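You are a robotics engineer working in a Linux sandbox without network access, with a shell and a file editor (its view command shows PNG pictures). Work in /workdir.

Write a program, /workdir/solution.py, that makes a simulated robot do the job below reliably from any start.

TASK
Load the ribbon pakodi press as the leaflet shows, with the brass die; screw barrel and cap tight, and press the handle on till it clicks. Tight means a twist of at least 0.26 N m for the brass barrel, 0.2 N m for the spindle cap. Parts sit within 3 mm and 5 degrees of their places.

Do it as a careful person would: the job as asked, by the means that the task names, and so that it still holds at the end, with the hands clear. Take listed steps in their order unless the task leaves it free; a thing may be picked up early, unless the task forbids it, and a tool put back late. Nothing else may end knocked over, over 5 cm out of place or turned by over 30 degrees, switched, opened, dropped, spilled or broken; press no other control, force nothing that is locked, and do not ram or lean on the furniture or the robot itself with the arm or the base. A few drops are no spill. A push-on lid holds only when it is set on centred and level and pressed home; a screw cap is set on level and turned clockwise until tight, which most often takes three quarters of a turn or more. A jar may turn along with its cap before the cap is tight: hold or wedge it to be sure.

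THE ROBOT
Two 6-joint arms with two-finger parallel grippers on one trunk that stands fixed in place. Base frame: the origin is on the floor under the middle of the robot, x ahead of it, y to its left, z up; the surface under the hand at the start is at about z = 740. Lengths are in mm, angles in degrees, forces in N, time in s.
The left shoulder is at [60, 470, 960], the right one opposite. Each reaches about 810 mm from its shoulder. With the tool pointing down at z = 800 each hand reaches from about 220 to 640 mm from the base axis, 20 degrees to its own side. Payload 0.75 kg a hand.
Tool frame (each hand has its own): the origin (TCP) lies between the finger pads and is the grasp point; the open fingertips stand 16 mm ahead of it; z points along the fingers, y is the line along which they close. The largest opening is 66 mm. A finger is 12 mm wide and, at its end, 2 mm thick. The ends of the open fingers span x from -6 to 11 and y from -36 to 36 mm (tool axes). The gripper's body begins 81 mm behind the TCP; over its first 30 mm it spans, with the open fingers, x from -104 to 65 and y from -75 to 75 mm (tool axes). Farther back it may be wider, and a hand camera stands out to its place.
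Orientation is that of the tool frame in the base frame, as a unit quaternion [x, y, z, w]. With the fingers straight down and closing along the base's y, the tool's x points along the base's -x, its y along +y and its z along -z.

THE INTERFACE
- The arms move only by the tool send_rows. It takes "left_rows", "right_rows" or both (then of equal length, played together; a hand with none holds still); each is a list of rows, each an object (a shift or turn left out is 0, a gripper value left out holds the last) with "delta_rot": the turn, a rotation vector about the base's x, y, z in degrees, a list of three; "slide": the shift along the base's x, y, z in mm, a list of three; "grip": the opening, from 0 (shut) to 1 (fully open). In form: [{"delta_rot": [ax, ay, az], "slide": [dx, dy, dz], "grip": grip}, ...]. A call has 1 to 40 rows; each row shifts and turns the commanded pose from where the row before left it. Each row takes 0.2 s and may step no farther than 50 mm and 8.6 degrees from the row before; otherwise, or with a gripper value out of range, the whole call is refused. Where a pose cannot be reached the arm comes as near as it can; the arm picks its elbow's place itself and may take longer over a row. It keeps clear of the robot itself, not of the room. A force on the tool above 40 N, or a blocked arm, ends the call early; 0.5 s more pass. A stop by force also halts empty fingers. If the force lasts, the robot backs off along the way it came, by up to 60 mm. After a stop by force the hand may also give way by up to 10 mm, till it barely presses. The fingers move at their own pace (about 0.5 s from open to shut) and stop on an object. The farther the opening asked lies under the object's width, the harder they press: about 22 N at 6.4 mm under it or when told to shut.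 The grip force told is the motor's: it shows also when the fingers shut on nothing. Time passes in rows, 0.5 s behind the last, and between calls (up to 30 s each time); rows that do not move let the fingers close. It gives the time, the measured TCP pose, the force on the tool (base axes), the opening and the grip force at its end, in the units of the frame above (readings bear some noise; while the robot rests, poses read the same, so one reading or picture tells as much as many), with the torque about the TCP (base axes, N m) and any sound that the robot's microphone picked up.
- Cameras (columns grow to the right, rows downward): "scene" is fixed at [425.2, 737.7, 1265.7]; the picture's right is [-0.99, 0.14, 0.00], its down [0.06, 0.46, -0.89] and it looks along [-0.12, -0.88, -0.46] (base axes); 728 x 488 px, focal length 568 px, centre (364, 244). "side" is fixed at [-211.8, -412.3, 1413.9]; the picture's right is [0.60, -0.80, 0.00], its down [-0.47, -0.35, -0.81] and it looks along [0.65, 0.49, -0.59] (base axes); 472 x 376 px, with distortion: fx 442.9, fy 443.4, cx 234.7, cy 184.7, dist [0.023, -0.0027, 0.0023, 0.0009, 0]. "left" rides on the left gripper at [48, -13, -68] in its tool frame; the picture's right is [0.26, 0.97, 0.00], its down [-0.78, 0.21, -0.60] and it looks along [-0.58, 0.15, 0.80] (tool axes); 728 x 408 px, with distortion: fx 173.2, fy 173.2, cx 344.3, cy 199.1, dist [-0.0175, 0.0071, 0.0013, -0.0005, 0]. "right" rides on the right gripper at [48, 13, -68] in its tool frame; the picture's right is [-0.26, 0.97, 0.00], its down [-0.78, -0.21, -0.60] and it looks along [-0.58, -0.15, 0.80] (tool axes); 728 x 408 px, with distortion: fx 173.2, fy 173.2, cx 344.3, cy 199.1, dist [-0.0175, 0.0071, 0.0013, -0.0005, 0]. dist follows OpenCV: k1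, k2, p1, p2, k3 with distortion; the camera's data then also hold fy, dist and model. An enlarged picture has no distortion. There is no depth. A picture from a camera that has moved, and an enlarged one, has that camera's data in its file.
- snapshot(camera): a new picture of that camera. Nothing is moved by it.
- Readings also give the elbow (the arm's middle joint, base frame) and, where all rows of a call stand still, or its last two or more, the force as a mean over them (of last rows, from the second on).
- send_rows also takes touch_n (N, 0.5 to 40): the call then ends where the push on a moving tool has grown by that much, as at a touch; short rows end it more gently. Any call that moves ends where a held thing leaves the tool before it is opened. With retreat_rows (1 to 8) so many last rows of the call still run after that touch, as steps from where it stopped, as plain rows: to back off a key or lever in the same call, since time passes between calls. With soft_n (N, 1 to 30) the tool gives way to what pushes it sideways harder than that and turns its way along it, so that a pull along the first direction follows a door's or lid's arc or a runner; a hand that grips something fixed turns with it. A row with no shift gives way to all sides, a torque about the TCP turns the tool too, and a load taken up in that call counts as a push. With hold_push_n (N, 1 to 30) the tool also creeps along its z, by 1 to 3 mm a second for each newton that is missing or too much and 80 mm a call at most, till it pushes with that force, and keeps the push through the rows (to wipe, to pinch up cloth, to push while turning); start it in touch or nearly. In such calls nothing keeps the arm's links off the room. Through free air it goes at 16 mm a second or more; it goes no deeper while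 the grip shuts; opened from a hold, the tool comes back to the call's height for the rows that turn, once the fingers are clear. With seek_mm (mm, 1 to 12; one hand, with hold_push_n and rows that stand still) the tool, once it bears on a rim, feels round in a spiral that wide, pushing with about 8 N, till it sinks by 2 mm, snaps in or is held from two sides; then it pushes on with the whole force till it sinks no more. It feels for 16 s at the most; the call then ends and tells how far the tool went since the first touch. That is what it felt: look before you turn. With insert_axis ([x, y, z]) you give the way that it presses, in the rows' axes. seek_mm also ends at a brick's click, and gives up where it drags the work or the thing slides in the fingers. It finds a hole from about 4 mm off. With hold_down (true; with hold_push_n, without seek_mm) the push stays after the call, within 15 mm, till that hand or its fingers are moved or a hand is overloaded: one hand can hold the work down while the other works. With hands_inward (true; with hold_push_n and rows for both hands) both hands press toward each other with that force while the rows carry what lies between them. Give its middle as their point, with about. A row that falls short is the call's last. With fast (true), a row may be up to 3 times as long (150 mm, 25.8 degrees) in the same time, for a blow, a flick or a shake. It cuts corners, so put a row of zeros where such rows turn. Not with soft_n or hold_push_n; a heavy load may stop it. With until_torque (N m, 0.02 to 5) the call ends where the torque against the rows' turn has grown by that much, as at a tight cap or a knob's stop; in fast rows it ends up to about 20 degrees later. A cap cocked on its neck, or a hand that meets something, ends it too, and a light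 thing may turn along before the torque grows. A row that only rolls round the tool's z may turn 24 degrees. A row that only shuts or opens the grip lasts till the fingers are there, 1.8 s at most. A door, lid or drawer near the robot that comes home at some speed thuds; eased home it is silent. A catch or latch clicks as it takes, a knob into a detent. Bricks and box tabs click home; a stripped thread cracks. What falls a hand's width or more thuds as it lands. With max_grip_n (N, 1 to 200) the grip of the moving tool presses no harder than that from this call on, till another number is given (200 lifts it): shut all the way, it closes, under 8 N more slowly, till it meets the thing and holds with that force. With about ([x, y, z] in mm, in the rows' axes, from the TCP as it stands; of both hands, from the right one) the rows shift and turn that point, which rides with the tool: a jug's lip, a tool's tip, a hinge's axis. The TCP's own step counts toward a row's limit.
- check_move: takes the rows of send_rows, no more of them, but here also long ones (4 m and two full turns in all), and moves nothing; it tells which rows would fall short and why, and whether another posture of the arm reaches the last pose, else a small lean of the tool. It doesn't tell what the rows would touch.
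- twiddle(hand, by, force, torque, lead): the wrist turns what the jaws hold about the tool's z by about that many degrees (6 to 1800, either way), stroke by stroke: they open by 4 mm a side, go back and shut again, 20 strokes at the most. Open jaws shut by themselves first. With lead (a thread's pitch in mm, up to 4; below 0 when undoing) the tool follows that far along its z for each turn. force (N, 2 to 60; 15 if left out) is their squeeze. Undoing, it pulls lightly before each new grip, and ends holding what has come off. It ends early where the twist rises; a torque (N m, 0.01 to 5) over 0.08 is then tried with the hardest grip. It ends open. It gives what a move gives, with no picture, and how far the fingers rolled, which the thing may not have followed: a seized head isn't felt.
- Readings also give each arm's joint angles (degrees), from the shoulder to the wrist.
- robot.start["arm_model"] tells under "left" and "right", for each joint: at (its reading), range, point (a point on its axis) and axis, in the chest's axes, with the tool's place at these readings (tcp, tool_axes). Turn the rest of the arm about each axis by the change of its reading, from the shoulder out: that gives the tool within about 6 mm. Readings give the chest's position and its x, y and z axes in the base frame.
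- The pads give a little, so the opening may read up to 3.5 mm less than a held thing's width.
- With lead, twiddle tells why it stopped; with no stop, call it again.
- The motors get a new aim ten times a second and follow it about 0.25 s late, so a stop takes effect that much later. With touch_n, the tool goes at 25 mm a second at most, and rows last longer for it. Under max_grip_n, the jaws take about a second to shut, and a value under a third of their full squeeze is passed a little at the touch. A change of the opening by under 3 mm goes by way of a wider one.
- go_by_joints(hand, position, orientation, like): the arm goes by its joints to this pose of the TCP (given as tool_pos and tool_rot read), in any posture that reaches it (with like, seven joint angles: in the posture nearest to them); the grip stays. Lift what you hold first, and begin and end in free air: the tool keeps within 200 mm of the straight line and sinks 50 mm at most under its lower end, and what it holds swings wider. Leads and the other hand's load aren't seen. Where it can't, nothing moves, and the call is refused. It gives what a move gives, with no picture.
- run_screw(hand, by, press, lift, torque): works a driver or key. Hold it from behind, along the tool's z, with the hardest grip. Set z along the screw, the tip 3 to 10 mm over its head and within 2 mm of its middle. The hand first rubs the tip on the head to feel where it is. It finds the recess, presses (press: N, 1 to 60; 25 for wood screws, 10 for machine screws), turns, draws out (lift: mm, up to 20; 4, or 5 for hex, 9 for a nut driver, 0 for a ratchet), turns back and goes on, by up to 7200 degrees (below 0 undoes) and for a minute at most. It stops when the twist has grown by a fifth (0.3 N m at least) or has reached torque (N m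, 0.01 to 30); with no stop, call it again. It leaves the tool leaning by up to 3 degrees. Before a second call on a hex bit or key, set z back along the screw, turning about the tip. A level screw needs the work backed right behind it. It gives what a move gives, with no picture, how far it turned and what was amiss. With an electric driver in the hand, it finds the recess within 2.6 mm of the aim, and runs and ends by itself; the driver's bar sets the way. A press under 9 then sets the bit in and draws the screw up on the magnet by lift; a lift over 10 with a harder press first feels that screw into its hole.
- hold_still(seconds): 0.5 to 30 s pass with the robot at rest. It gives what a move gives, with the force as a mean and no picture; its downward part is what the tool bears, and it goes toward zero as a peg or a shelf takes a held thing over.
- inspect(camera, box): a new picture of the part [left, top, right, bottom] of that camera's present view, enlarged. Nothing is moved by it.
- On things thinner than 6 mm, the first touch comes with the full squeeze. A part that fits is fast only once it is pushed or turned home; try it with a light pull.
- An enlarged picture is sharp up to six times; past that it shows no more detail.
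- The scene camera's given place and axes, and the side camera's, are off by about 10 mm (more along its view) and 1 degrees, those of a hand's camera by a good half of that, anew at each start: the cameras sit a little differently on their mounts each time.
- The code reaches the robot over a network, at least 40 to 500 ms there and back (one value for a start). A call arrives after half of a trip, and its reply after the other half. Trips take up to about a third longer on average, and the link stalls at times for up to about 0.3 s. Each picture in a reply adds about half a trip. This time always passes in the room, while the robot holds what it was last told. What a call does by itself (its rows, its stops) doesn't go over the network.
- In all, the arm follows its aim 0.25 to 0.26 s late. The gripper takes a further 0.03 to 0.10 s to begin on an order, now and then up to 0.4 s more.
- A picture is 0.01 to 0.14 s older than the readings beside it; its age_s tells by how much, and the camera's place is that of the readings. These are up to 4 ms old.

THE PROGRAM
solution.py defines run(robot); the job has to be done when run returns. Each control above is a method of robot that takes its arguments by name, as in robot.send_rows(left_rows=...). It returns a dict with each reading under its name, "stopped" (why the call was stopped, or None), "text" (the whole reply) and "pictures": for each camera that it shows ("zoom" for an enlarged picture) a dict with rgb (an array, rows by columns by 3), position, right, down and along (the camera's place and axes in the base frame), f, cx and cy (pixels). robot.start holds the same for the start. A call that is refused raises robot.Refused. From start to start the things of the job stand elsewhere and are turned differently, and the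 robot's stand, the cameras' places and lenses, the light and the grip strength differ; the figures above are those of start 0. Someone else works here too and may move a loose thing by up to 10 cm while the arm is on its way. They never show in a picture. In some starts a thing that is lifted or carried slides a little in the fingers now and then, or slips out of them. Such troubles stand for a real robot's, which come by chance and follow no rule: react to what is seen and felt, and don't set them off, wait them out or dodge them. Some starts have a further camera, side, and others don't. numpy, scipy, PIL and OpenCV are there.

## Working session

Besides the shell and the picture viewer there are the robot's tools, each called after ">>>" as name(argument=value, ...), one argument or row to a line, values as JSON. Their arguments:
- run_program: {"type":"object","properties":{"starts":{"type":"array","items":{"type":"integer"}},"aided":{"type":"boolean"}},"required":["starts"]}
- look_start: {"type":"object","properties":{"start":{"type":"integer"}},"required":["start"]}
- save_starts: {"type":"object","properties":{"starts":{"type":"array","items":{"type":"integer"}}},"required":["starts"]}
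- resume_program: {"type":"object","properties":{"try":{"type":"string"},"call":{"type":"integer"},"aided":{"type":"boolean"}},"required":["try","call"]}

Start 0 reads:
clock: 0.0
left_tool_pos: [339.2, 96.2, 1028.2]
left_tool_rot: [0.003, 1.0, 0.007, -0.005]
left_wrist_force: [0.3, -0.3, 0.6]
left_moment: [0.02, -0.02, -0.01]
left_width: 65.9
left_gripper_force: 0.0
left_joint angles: [53.3, 22.6, 0.0, 64.7, 0.0, 93.7, 52.9]
left_elbow: [161.9, 333.1, 1214.0]
right_tool_pos: [293.5, -197.5, 1101.0]
right_tool_rot: [-0.002, 1.0, -0.004, -0.004]
right_wrist_force: [0.6, 0.8, -0.3]
right_moment: [-0.02, 0.03, 0.0]
right_width: 65.9
right_gripper_force: 0.0
right_joint angles: [49.4, 0.9, 0.0, 81.1, 0.1, 98.7, 49.1]
right_elbow: [102.1, -420.9, 1259.0]
chest position: [-0.1, 0.1, 960.0]
chest axes: [[1.0, 0.0, 0.0], [0.0, 1.0, 0.0], [0.0, 0.0, 1.0]]
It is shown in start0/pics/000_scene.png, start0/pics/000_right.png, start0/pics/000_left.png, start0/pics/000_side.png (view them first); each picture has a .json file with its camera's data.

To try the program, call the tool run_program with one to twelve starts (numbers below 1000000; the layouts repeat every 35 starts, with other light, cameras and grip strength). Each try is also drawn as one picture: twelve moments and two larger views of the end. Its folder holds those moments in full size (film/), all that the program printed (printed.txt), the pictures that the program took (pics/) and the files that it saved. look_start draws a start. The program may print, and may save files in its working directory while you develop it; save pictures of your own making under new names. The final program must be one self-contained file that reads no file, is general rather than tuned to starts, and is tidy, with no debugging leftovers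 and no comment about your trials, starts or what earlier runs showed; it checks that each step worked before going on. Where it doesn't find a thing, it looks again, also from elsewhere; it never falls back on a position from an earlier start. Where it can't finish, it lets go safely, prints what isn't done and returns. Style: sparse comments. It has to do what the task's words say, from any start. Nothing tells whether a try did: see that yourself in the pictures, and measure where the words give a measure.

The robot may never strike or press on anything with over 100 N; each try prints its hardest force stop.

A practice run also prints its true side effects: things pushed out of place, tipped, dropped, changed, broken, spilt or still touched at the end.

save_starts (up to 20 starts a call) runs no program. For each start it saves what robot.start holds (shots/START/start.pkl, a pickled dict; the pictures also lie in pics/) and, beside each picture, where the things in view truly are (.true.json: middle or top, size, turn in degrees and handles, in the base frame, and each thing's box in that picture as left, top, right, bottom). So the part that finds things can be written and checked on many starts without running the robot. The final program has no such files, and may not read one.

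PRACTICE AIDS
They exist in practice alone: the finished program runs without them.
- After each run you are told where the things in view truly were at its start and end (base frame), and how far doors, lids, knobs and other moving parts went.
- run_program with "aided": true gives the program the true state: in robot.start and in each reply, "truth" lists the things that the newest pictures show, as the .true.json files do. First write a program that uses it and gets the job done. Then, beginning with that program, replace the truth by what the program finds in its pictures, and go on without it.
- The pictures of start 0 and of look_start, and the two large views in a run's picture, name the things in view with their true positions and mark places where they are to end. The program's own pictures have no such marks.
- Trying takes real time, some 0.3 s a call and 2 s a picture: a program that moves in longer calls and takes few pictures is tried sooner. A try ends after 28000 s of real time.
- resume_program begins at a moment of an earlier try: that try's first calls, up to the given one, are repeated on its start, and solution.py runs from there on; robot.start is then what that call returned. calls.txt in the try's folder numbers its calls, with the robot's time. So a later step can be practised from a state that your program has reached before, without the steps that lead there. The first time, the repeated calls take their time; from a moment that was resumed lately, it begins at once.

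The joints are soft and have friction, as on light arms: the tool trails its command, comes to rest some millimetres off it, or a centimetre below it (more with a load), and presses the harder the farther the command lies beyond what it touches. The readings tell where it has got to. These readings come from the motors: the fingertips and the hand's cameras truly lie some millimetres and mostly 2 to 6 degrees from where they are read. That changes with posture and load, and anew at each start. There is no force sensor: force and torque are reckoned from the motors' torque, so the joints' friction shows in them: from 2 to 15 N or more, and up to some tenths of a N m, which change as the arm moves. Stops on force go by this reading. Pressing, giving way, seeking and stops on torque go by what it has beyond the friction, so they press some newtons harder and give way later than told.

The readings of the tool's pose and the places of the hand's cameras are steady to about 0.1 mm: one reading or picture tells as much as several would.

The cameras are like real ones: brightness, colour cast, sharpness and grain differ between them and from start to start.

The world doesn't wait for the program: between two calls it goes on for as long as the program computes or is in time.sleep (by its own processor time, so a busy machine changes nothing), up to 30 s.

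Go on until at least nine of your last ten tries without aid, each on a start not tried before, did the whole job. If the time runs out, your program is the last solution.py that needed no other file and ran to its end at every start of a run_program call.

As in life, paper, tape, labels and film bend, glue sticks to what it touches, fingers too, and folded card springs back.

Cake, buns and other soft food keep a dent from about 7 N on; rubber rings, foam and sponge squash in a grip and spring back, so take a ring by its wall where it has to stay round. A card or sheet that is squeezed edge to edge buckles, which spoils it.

```bash
cd /workdir; ls -laR . | head -50; for f in start0/pics/*.json; do echo $f; cat $f; echo; done; nproc; free -g; python3 -V
```

```text
.:
total 16
drwxr-xr-x  4 agent agent 4096 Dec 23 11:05 .
drwxr-xr-x 22 root  root  4096 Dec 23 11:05 ..
drwxr-xr-x  2 agent agent 4096 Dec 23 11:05 pics
drwxr-xr-x  3 agent agent 4096 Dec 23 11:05 start0

./pics:
total 8
drwxr-xr-x 2 agent agent 4096 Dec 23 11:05 .
drwxr-xr-x 4 agent agent 4096 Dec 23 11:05 ..

./start0:
total 12
drwxr-xr-x 3 agent agent 4096 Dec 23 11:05 .
drwxr-xr-x 4 agent agent 4096 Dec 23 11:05 ..
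drwxr-xr-x 2 agent agent 4096 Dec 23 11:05 pics

./start0/pics:
total 1516
drwxr-xr-x 2 agent agent   4096 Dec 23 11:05 .
drwxr-xr-x 3 agent agent   4096 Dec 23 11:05 ..
-rw-r--r-- 1 agent agent    274 Jan  1  1970 000_left.json
-rw-r--r-- 1 agent agent 422999 Jan  1  1970 000_left.png
-rw-r--r-- 1 agent agent    278 Jan  1  1970 000_right.json
-rw-r--r-- 1 agent agent 341772 Jan  1  1970 000_right.png
-rw-r--r-- 1 agent agent    196 Jan  1  1970 000_scene.json
-rw-r--r-- 1 agent agent 505112 Jan  1  1970 000_scene.png
-rw-r--r-- 1 agent agent    273 Jan  1  1970 000_side.json
-rw-r--r-- 1 agent agent 248445 Jan  1  1970 000_side.png
start0/pics/000_left.json
{"position": [292.6, 81.9, 1096.8], "right": [-0.2521, 0.9676, 0.0157], "down": [0.7825, 0.1943, 0.5916], "along": [0.5694, 0.1615, -0.8061], "f": 173.2, "cx": 344.3, "cy": 199.1, "fy": 173.2, "dist": [-0.0175, 0.0071, 0.0013, -0.0005, 0], "model": "radial", "age_s": 0.035}
start0/pics/000_right.json
{"position": [246.2, -184.8, 1169.2], "right": [0.2516, 0.9678, -0.0097], "down": [0.7808, -0.1971, 0.5928], "along": [0.5718, -0.1567, -0.8054], "f": 173.2, "cx": 344.3, "cy": 199.1, "fy": 173.2, "dist": [-0.0175, 0.0071, 0.0013, -0.0005, 0], "model": "radial", "age_s": 0.014}
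start0/pics/000_scene.json
{"position": [425.2, 737.7, 1265.7], "right": [-0.9906, 0.1367, 0.0], "down": [0.0635, 0.4599, -0.8857], "along": [-0.1211, -0.8774, -0.4642], "f": 568.2, "cx": 364.0, "cy": 244.0, "age_s": 0.041}
start0/pics/000_side.json
{"position": [-211.8, -412.3, 1413.9], "right": [0.6047, -0.7965, 0.0], "down": [-0.4671, -0.3546, -0.81], "along": [0.6451, 0.4898, -0.5865], "f": 442.9, "cx": 234.7, "cy": 184.7, "fy": 443.4, "dist": [0.023, -0.0027, 0.0023, 0.0009, 0], "model": "radial", "age_s": 0.035}
2
               total        used        free      shared  buff/cache   available
Mem:               3           0           3           0           0           3
Swap:              0           0           0
Python 3.13.15
```

View /workdir/start0/pics/000_scene.png

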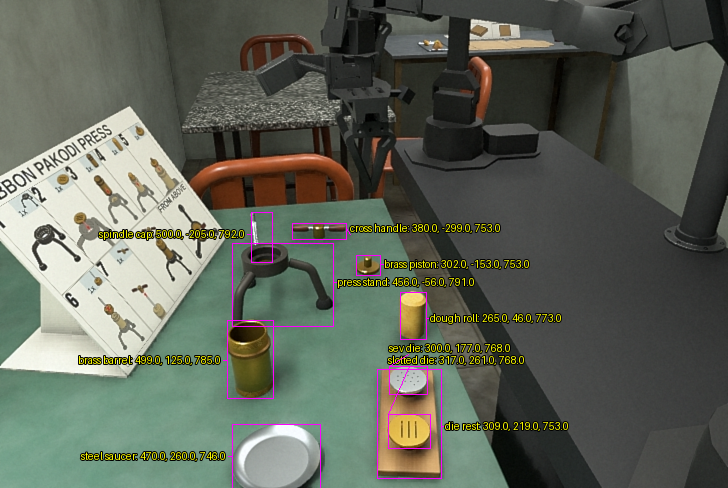

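View /workdir/start0/pics/000_right.png

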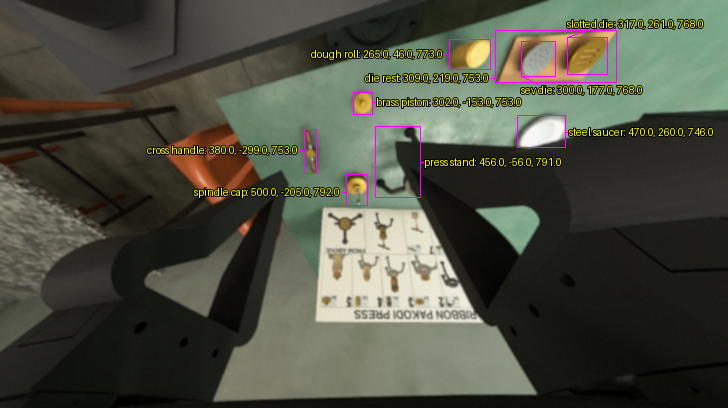

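View /workdir/start0/pics/000_left.png

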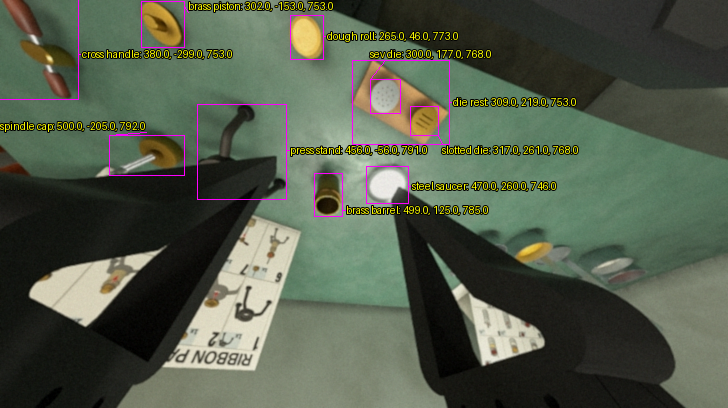

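View /workdir/start0/pics/000_side.png

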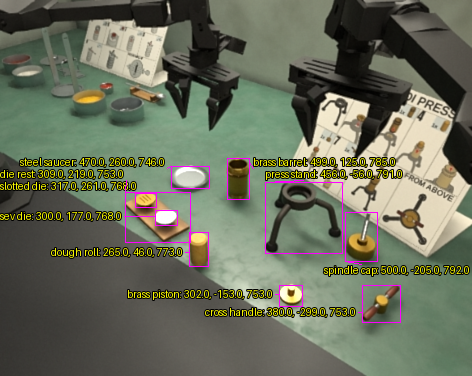

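>>> save_starts(
  starts=[0,1,2,3,4,5,6,7,8,9,10,11,12,13,14,15,16,17,18,19],
)

```text
shots/0: start.pkl, pics/000_scene.true.json, pics/000_right.true.json, pics/000_left.true.json, pics/000_side.true.json
shots/1: start.pkl, pics/000_scene.true.json, pics/000_right.true.json, pics/000_left.true.json, pics/000_side.true.json
shots/2: start.pkl, pics/000_scene.true.json, pics/000_right.true.json, pics/000_left.true.json, pics/000_side.true.json
shots/3: start.pkl, pics/000_scene.true.json, pics/000_right.true.json, pics/000_left.true.json, pics/000_side.true.json
shots/4: start.pkl, pics/000_scene.true.json, pics/000_right.true.json, pics/000_left.true.json, pics/000_side.true.json
shots/5: start.pkl, pics/000_scene.true.json, pics/000_right.true.json, pics/000_left.true.json, pics/000_side.true.json
shots/6: start.pkl, pics/000_scene.true.json, pics/000_right.true.json, pics/000_left.true.json, pics/000_side.true.json
shots/7: start.pkl, pics/000_scene.true.json, pics/000_right.true.json, pics/000_left.true.json, pics/000_side.true.json
shots/8: start.pkl, pics/000_scene.true.json, pics/000_right.true.json, pics/000_left.true.json, pics/000_side.true.json
shots/9: start.pkl, pics/000_scene.true.json, pics/000_right.true.json, pics/000_left.true.json, pics/000_side.true.json
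shots/10: start.pkl, pics/000_scene.true.json, pics/000_right.true.json, pics/000_left.true.json, pics/000_side.true.json
shots/11: start.pkl, pics/000_scene.true.json, pics/000_right.true.json, pics/000_left.true.json, pics/000_side.true.json
shots/12: start.pkl, pics/000_scene.true.json, pics/000_right.true.json, pics/000_left.true.json, pics/000_side.true.json
shots/13: start.pkl, pics/000_scene.true.json, pics/000_right.true.json, pics/000_left.true.json, pics/000_side.true.json
shots/14: start.pkl, pics/000_scene.true.json, pics/000_right.true.json, pics/000_left.true.json, pics/000_side.true.json
shots/15: start.pkl, pics/000_scene.true.json, pics/000_right.true.json, pics/000_left.true.json, pics/000_side.true.json
shots/16: start.pkl, pics/000_scene.true.json, pics/000_right.true.json, pics/000_left.true.json, pics/000_side.true.json
shots/17: start.pkl, pics/000_scene.true.json, pics/000_right.true.json, pics/000_left.true.json, pics/000_side.true.json
shots/18: start.pkl, pics/000_scene.true.json, pics/000_right.true.json, pics/000_left.true.json, pics/000_side.true.json
shots/19: start.pkl, pics/000_scene.true.json, pics/000_right.true.json, pics/000_left.true.json, pics/000_side.true.json
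```

```bash
cd /workdir; ls shots/0 shots/0/pics; cat shots/0/pics/000_scene.true.json; echo; python3 -c "
import pickle
d=pickle.load(open('shots/0/start.pkl','rb'))
for k,v in d.items():
    if k=='pictures':
        for c,p in v.items(): print(c,{a:(b if a!='rgb' else b.shape) for a,b in p.items()})
    else: print(k,v)
"; pip list 2>/dev/null; which gcc g++ cc
```

```text
shots/0:
pics
start.pkl

shots/0/pics:
000_left.json
000_left.png
000_left.true.json
000_right.json
000_right.png
000_right.true.json
000_scene.json
000_scene.png
000_scene.true.json
000_side.json
000_side.png
000_side.true.json
{"time_s": 0.0, "things": [{"name": "press stand", "centre": [456.0, -56.0, 791.0], "size": [180.0, 160.0, 102.0], "yaw": 86.0, "tilt": 0, "foot_top_z": [740.0, 842.0], "box": [232, 243, 333, 326]}, {"name": "slotted die", "centre": [317.0, 261.0, 768.0], "size": [49.0, 49.0, 4.0], "yaw": -101.0, "tilt": 0, "foot_top_z": [766.0, 770.0], "box": [388, 414, 430, 448]}, {"name": "dough roll", "centre": [265.0, 46.0, 773.0], "size": [38.0, 38.0, 66.0], "yaw": 101.0, "tilt": 0, "foot_top_z": [740.0, 806.0], "box": [400, 292, 426, 339]}, {"name": "brass piston", "centre": [302.0, -153.0, 753.0], "size": [43.0, 43.0, 26.0], "yaw": -23.0, "tilt": 0, "foot_top_z": [740.0, 766.0], "box": [356, 255, 380, 275]}, {"name": "brass barrel", "centre": [499.0, 125.0, 785.0], "size": [56.0, 56.0, 90.0], "yaw": 45.0, "tilt": 0, "foot_top_z": [740.0, 830.0], "box": [227, 320, 273, 398]}, {"name": "spindle cap", "centre": [500.0, -205.0, 792.0], "size": [59.0, 59.0, 105.0], "yaw": 3.0, "tilt": 0, "foot_top_z": [740.0, 845.0], "box": [251, 212, 272, 262]}, {"name": "cross handle", "centre": [380.0, -299.0, 753.0], "size": [108.0, 24.0, 26.0], "yaw": 170.0, "tilt": 0, "foot_top_z": [740.0, 766.0],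 "box": [292, 223, 346, 239]}, {"name": "sev die", "centre": [300.0, 177.0, 768.0], "size": [49.0, 49.0, 4.0], "yaw": -101.0, "tilt": 0, "foot_top_z": [766.0, 770.0], "box": [389, 366, 427, 394]}, {"name": "die rest", "centre": [309.0, 219.0, 753.0], "size": [170.0, 70.0, 26.0], "yaw": -101.0, "tilt": 0, "foot_top_z": [740.0, 766.0], "box": [377, 369, 441, 478]}, {"name": "steel saucer", "centre": [470.0, 260.0, 746.0], "size": [100.0, 100.0, 12.0], "yaw": -90.0, "tilt": 0, "foot_top_z": [740.0, 752.0], "box": [232, 424, 320, 488]}]}
stopped None
text clock: 0.0
left_tool_pos: [339.2, 96.2, 1028.2]
left_tool_rot: [0.003, 1.0, 0.007, -0.005]
left_wrist_force: [0.3, -0.3, 0.6]
left_moment: [0.02, -0.02, -0.01]
left_width: 65.9
left_gripper_force: 0.0
left_joint angles: [53.3, 22.6, 0.0, 64.7, 0.0, 93.7, 52.9]
left_elbow: [161.9, 333.1, 1214.0]
right_tool_pos: [293.5, -197.5, 1101.0]
right_tool_rot: [-0.002, 1.0, -0.004, -0.004]
right_wrist_force: [0.6, 0.8, -0.3]
right_moment: [-0.02, 0.03, 0.0]
right_width: 65.9
right_gripper_force: 0.0
right_joint angles: [49.4, 0.9, 0.0, 81.1, 0.1, 98.7, 49.1]
right_elbow: [102.1, -420.9, 1259.0]
chest position: [-0.1, 0.1, 960.0]
chest axes: [[1.0, 0.0, 0.0], [0.0, 1.0, 0.0], [0.0, 0.0, 1.0]]
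clock 0.0
left_tool_pos [339.2, 96.2, 1028.2]
left_tool_rot [0.003, 1.0, 0.007, -0.005]
left_wrist_force [0.3, -0.3, 0.6]
left_moment [0.02, -0.02, -0.01]
left_width 65.9
left_gripper_force 0.0
left_joint angles [53.3, 22.6, 0.0, 64.7, 0.0, 93.7, 52.9]
left_elbow [161.9, 333.1, 1214.0]
right_tool_pos [293.5, -197.5, 1101.0]
right_tool_rot [-0.002, 1.0, -0.004, -0.004]
right_wrist_force [0.6, 0.8, -0.3]
right_moment [-0.02, 0.03, 0.0]
right_width 65.9
right_gripper_force 0.0
right_joint angles [49.4, 0.9, 0.0, 81.1, 0.1, 98.7, 49.1]
right_elbow [102.1, -420.9, 1259.0]
chest position [-0.1, 0.1, 960.0]
chest axes [[1.0, 0.0, 0.0], [0.0, 1.0, 0.0], [0.0, 0.0, 1.0]]
scene {'position': array([ 425.2,  737.7, 1265.7]), 'right': array([-0.9906,  0.1367,  0.    ]), 'down': array([ 0.0635,  0.4599, -0.8857]), 'along': array([-0.1211, -0.8774, -0.4642]), 'f': 568.2, 'cx': 364.0, 'cy': 244.0, 'age_s': 0.041, 'rgb': (488, 728, 3)}
right {'position': array([ 246.2, -184.8, 1169.2]), 'right': array([ 0.2516,  0.9678, -0.0097]), 'down': array([ 0.7808, -0.1971,  0.5928]), 'along': array([ 0.5718, -0.1567, -0.8054]), 'f': 173.2, 'cx': 344.3, 'cy': 199.1, 'fy': 173.2, 'dist': array([-0.0175,  0.0071,  0.0013, -0.0005,  0.    ]), 'model': 'radial', 'age_s': 0.014, 'rgb': (408, 728, 3)}
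left {'position': array([ 292.6,   81.9, 1096.8]), 'right': array([-0.2521,  0.9676,  0.0157]), 'down': array([0.7825, 0.1943, 0.5916]), 'along': array([ 0.5694,  0.1615, -0.8061]), 'f': 173.2, 'cx': 344.3, 'cy': 199.1, 'fy': 173.2, 'dist': array([-0.0175,  0.0071,  0.0013, -0.0005,  0.    ]), 'model': 'radial', 'age_s': 0.035, 'rgb': (408, 728, 3)}
side {'position': array([-211.8, -412.3, 1413.9]), 'right': array([ 0.6047, -0.7965,  0.    ]), 'down': array([-0.4671, -0.3546, -0.81  ]), 'along': array([ 0.6451,  0.4898, -0.5865]), 'f': 442.9, 'cx': 234.7, 'cy': 184.7, 'fy': 443.4, 'dist': array([ 0.023 , -0.0027,  0.0023,  0.0009,  0.    ]), 'model': 'radial', 'age_s': 0.035, 'rgb': (376, 472, 3)}
arm_model {'left': {'at': [53.26, 22.63, 0.0, 64.7, 0.02, 93.66, 52.94], 'range': [[-175.0, 175.0], [-104.0, 70.0], [0.0, 0.0], [2.0, 178.0], [-175.0, 175.0], [-105.0, 126.0], [-175.0, 175.0]], 'point': [[60.0, 470.0, -48.0], [60.0, 470.0, 0.0], [60.0, 470.0, 0.0], [161.9, 333.4, 254.0], [281.5, 173.3, 263.3], [341.2, 93.3, 267.9], [340.1, 94.7, 163.2]], 'axis': [[0.0, 0.0, -1.0], [0.8013, 0.5982, 0.0], [0.0, 0.0, 0.0], [0.8013, 0.5982, 0.0], [-0.5976, 0.8005, -0.0464], [0.8013, 0.5982, -0.0003], [0.0107, -0.0138, 0.9998]], 'slides': [False, False, False, False, False, False, False], 'tcp': [339.2, 96.1, 68.2], 'tool_axes': [[-0.9999, 0.0047, 0.0099], [0.0048, 0.9999, 0.0138], [-0.0099, 0.0138, -0.9999]]}, 'right': {'at': [49.39, 0.85, 0.0, 81.14, 0.06, 98.65, 49.14], 'range': [[-175.0, 175.0], [-104.0, 70.0], [0.0, 0.0], [2.0, 178.0], [-175.0, 175.0], [-105.0, 126.0], [-175.0, 175.0]], 'point': [[60.0, -470.0, -48.1], [60.0, -470.0, 0.0], [60.0, -470.0, 0.0], [101.7, -421.4, 299.1], [230.6, -271.1, 326.9], [295.0, -195.9, 340.9], [294.2, -196.7, 236.1]], 'axis': [[0.0, 0.0, 1.0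], [-0.7592, 0.6509, 0.0], [0.0, 0.0, 0.0], [-0.7592, 0.6509, 0.0], [0.6445, 0.7518, 0.1393], [-0.7593, 0.6508, 0.001], [-0.0081, -0.0079, -0.9999]], 'slides': [False, False, False, False, False, False, False], 'tcp': [293.5, -197.5, 141.1], 'tool_axes': [[-1.0, -0.0037, 0.0073], [-0.0038, 1.0, -0.0079], [-0.0073, -0.0079, -0.9999]]}}which: no gcc in (/usr/local/sbin:/usr/local/bin:/usr/sbin:/usr/bin:/sbin:/bin)
which: no g++ in (/usr/local/sbin:/usr/local/bin:/usr/sbin:/usr/bin:/sbin:/bin)
which: no cc in (/usr/local/sbin:/usr/local/bin:/usr/sbin:/usr/bin:/sbin:/bin)
```

>>> save_starts(
  starts=[20,21,22,23,24,25,26,27,28,29,30,31,32,33,34],
)

```text
shots/20: start.pkl, pics/000_scene.true.json, pics/000_right.true.json, pics/000_left.true.json, pics/000_side.true.json
shots/21: start.pkl, pics/000_scene.true.json, pics/000_right.true.json, pics/000_left.true.json, pics/000_side.true.json
shots/22: start.pkl, pics/000_scene.true.json, pics/000_right.true.json, pics/000_left.true.json, pics/000_side.true.json
shots/23: start.pkl, pics/000_scene.true.json, pics/000_right.true.json, pics/000_left.true.json, pics/000_side.true.json
shots/24: start.pkl, pics/000_scene.true.json, pics/000_right.true.json, pics/000_left.true.json, pics/000_side.true.json
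shots/25: start.pkl, pics/000_scene.true.json, pics/000_right.true.json, pics/000_left.true.json, pics/000_side.true.json
shots/26: start.pkl, pics/000_scene.true.json, pics/000_right.true.json, pics/000_left.true.json, pics/000_side.true.json
shots/27: start.pkl, pics/000_scene.true.json, pics/000_right.true.json, pics/000_left.true.json, pics/000_side.true.json
shots/28: start.pkl, pics/000_scene.true.json, pics/000_right.true.json, pics/000_left.true.json, pics/000_side.true.json
shots/29: start.pkl, pics/000_scene.true.json, pics/000_right.true.json, pics/000_left.true.json, pics/000_side.true.json
shots/30: start.pkl, pics/000_scene.true.json, pics/000_right.true.json, pics/000_left.true.json, pics/000_side.true.json
shots/31: start.pkl, pics/000_scene.true.json, pics/000_right.true.json, pics/000_left.true.json, pics/000_side.true.json
shots/32: start.pkl, pics/000_scene.true.json, pics/000_right.true.json, pics/000_left.true.json, pics/000_side.true.json
shots/33: start.pkl, pics/000_scene.true.json, pics/000_right.true.json, pics/000_left.true.json, pics/000_side.true.json
shots/34: start.pkl, pics/000_scene.true.json, pics/000_right.true.json, pics/000_left.true.json, pics/000_side.true.json
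```

```bash
cd /workdir; cat > solution.py <<'E'
def run(robot):
    for cam, box in [("scene",[0,100,230,380]),("scene",[0,130,120,260]),("scene",[70,120,190,240]),("scene",[50,250,170,370]),("scene",[130,190,230,290]),("right",[310,200,470,325]),("side",[290,90,472,250]),
       ("scene",[220,200,350,330]),("scene",[210,310,300,400]),("scene",[370,360,450,485]),("scene",[285,210,385,285]),("side",[260,175,350,260]),("side",[335,205,395,270]),("side",[350,275,410,330]),("side",[120,185,215,270]),("left",[0,0,100,100]),("left",[90,120,200,190]),("right",[290,80,400,210])]:
        r=robot.inspect(camera=cam, box=box)
        print(cam, box, {k:(v if k!='rgb' else v.shape) for k,v in r['pictures']['zoom'].items()}, r['text'])
E
python3 -c "import cv2,scipy,numpy;print(cv2.__version__,scipy.__version__,numpy.__version__)"; python3 -m pip list 2>/dev/null; python3 -c "
import sys,os
for p in sys.path:
    if 'site' in p: print(os.listdir(p))"
```

```text
4.12.0 1.16.1 2.3.5
['numpy.libs', 'mujoco', 'glfw', 'absl', 'numpy', 'mujoco.libs', 'pyopengl-3.1.10.dist-info', 'scipy', 'scipy-1.16.1.dist-info', 'pillow-12.3.0.dist-info', 'fsspec-2024.12.0.dist-info', 'fsspec', 'numpy-2.3.5.dist-info', 'importlib_resources', 'absl_py-2.2.2.dist-info', 'etils', 'glfw-2.10.0.dist-info', 'OpenGL', 'zipp', 'mujoco-3.10.0.dist-info', '__pycache__', 'PIL', 'pillow.libs', 'etils-1.12.0.dist-info', 'typing_extensions-4.15.0.dist-info', 'typing_extensions.py', 'importlib_resources-6.4.4.dist-info', 'zipp-3.21.0.dist-info', 'scipy.libs']
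```

>>> run_program(
  starts=[0],
  aided=true,
)

```text
start 0: the program ran to its end; ended at 3 s after 18 calls; force stops 0; side effects: none; picture: runs/003_start0/film.png
truly, at the start (base frame, mm): press stand middle [456.0, -56.0, 791.0], turned 86.0 degrees; slotted die middle [317.0, 261.0, 768.0], turned -101.0 degrees; dough roll middle [265.0, 46.0, 773.0], turned 101.0 degrees; brass piston middle [302.0, -153.0, 753.0], turned -23.0 degrees; brass barrel middle [499.0, 125.0, 785.0], turned 45.0 degrees; spindle cap middle [500.0, -205.0, 792.0], turned 3.0 degrees; cross handle middle [380.0, -299.0, 753.0], turned 170.0 degrees; sev die middle [300.0, 177.0, 768.0], turned -101.0 degrees; die rest middle [309.0, 219.0, 753.0], turned -101.0 degrees; steel saucer middle [470.0, 260.0, 746.0], turned -90.0 degrees
truly, at the end (base frame, mm): press stand middle [456.0, -56.0, 791.0], turned 86.0 degrees; slotted die middle [317.0, 261.0, 768.0], turned -101.0 degrees; dough roll middle [265.0, 46.0, 773.0], turned 101.0 degrees; brass piston middle [302.0, -153.0, 753.0], turned -23.0 degrees; brass barrel middle [499.0, 125.0, 785.0], turned 45.0 degrees; spindle cap middle [500.0, -205.0, 792.0], turned 3.0 degrees; cross handle middle [380.0, -299.0, 753.0], turned 170.0 degrees; sev die middle [300.0, 177.0, 768.0], turned -101.0 degrees; die rest middle [309.0, 219.0, 753.0], turned -101.0 degrees; steel saucer middle [470.0, 260.0, 746.0], turned -90.0 degrees
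n': array([ 0.0635,  0.4599, -0.8857]), 'along': array([-0.1211, -0.8774, -0.4642]), 'f': 3697.4, 'cx': 552.7, 'cy': 221.2, 'age_s': 0.021, 'rgb': (488, 728, 3)} 6.51 times; it has an f, cx and cy of its own
side [260, 175, 350, 260] {'position': array([-211.8, -412.3, 1413.9]), 'right': array([ 0.6047, -0.7965,  0.    ]), 'down': array([-0.4671, -0.3546, -0.81  ]), 'along': array([ 0.6451,  0.4898, -0.5865]), 'f': 1964.2, 'cx': -75.1, 'cy': 43.2, 'age_s': 0.022, 'rgb': (376, 472, 3)} 4.43 times; it has an f, cx and cy of its own
side [335, 205, 395, 270] {'position': array([-211.8, -412.3, 1413.9]), 'right': array([ 0.6047, -0.7965,  0.    ]), 'down': array([-0.4671, -0.3546, -0.81  ]), 'along': array([ 0.6451,  0.4898, -0.5865]), 'f': 2573.4, 'cx': -518.2, 'cy': -116.8, 'age_s': 0.028, 'rgb': (376, 472, 3)} 5.81 times; it has an f, cx and cy of its own
side [350, 275, 410, 330] {'position': array([-211.8, -412.3, 1413.9]), 'right': array([ 0.6047, -0.7965,  0.    ]), 'down': array([-0.4671, -0.3546, -0.81  ]), 'along': array([ 0.6451,  0.4898, -0.5865]), 'f': 3047.7, 'cx': -757.4, 'cy': -615.6, 'age_s': 0.035, 'rgb': (376, 472, 3)} 6.88 times; it has an f, cx and cy of its own
side [120, 185, 215, 270] {'position': array([-211.8, -412.3, 1413.9]), 'right': array([ 0.6047, -0.7965,  0.    ]), 'down': array([-0.4671, -0.3546, -0.81  ]), 'along': array([ 0.6451,  0.4898, -0.5865]), 'f': 1966.1, 'cx': 534.0, 'cy': -1.1, 'age_s': 0.032, 'rgb': (376, 472, 3)} 4.44 times; it has an f, cx and cy of its own
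left [0, 0, 100, 100] {'position': array([ 292.7,   81.9, 1096.3]), 'right': array([-0.252 ,  0.9676,  0.0157]), 'down': array([0.7821, 0.1941, 0.5921]), 'along': array([ 0.5698,  0.1615, -0.8057]), 'f': 702.2, 'cx': 1520.4, 'cy': 797.6, 'age_s': 0.049, 'rgb': (409, 728, 3)} 4.05 times; it has an f, cx and cy of its own
left [90, 120, 200, 190] {'position': array([ 292.7,   81.9, 1096.3]), 'right': array([-0.252 ,  0.9676,  0.0158]), 'down': array([0.7821, 0.1941, 0.5921]), 'along': array([ 0.5698,  0.1615, -0.8058]), 'f': 997.2, 'cx': 1516.2, 'cy': 462.2, 'age_s': 0.022, 'rgb': (409, 728, 3)} 5.76 times; it has an f, cx and cy of its own
right [290, 80, 400, 210] {'position': array([ 246.2, -184.8, 1169.2]), 'right': array([ 0.2517,  0.9678, -0.0093]), 'down': array([ 0.7808, -0.1973,  0.5928]), 'along': array([ 0.5719, -0.1565, -0.8053]), 'f': 539.2, 'cx': 361.4, 'cy': 374.8, 'age_s': 0.04, 'rgb': (409, 728, 3)} 3.11 times; it has an f, cx and cy of its own
```

```bash
cd /workdir; ls -R runs/003_start0; cat runs/003_start0/calls.txt; cat > mont.py <<'E'
import sys,cv2,numpy as np
def mont(files,out,cols=2,w=728):
    ims=[cv2.imread(f) if isinstance(f,str) else f for f in files]
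    ims=[cv2.resize(i,(w,int(round(i.shape[0]*w/i.shape[1]))),interpolation=cv2.INTER_AREA if w<i.shape[1] else cv2.INTER_CUBIC) for i in ims]
    h=max(i.shape[0] for i in ims)
    rows=(len(ims)+cols-1)//cols
    M=np.zeros((rows*h,cols*w,3),np.uint8)
    for k,i in enumerate(ims):
        i=i.copy()
        if isinstance(files[k],str): cv2.putText(i,'/'.join(files[k].split('/')[-3::2])[-30:],(3,12),0,0.4,(0,255,255),1)
        M[k//cols*h:k//cols*h+i.shape[0],k%cols*w:k%cols*w+w]=i
    cv2.imwrite(out,M)
if __name__=='__main__':
    mont(sys.argv[4:],sys.argv[1],int(sys.argv[2]),int(sys.argv[3]))
E
F=(runs/003_start0/pics/*zoom*.png); python3 mont.py /tmp/a.png 2 728 ${F[@]:0:6};python3 mont.py /tmp/b.png 2 728 ${F[@]:6:6};python3 mont.py /tmp/c.png 2 728 ${F[@]:12:6}
```

```text
runs/003_start0:
calls.txt
film
film.png
pics
printed.txt
solution.py

runs/003_start0/film:
00_0s.png
01_0s.png
02_0s.png
03_0s.png
04_0s.png
05_0s.png
06_3s.png
07_3s.png
08_3s.png
09_3s.png
10_3s.png
11_3s.png

runs/003_start0/pics:
000_left.json
000_left.png
000_right.json
000_right.png
000_scene.json
000_scene.png
000_side.json
000_side.png
001_zoom.json
001_zoom.png
002_zoom.json
002_zoom.png
003_zoom.json
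003_zoom.png
004_zoom.json
004_zoom.png
005_zoom.json
005_zoom.png
006_zoom.json
006_zoom.png
007_zoom.json
007_zoom.png
008_zoom.json
008_zoom.png
009_zoom.json
009_zoom.png
010_zoom.json
010_zoom.png
011_zoom.json
011_zoom.png
012_zoom.json
012_zoom.png
013_zoom.json
013_zoom.png
014_zoom.json
014_zoom.png
015_zoom.json
015_zoom.png
016_zoom.json
016_zoom.png
017_zoom.json
017_zoom.png
018_zoom.json
018_zoom.png
1 0.1 s inspect
2 0.2 s inspect
3 0.4 s inspect
4 0.6 s inspect
5 0.7 s inspect
6 0.8 s inspect
7 1.0 s inspect
8 1.1 s inspect
9 1.3 s inspect
10 1.4 s inspect
11 1.6 s inspect
12 1.7 s inspect
13 1.9 s inspect
14 2.0 s inspect
15 2.1 s inspect
16 2.3 s inspect
17 2.4 s inspect
18 2.6 s inspect
```

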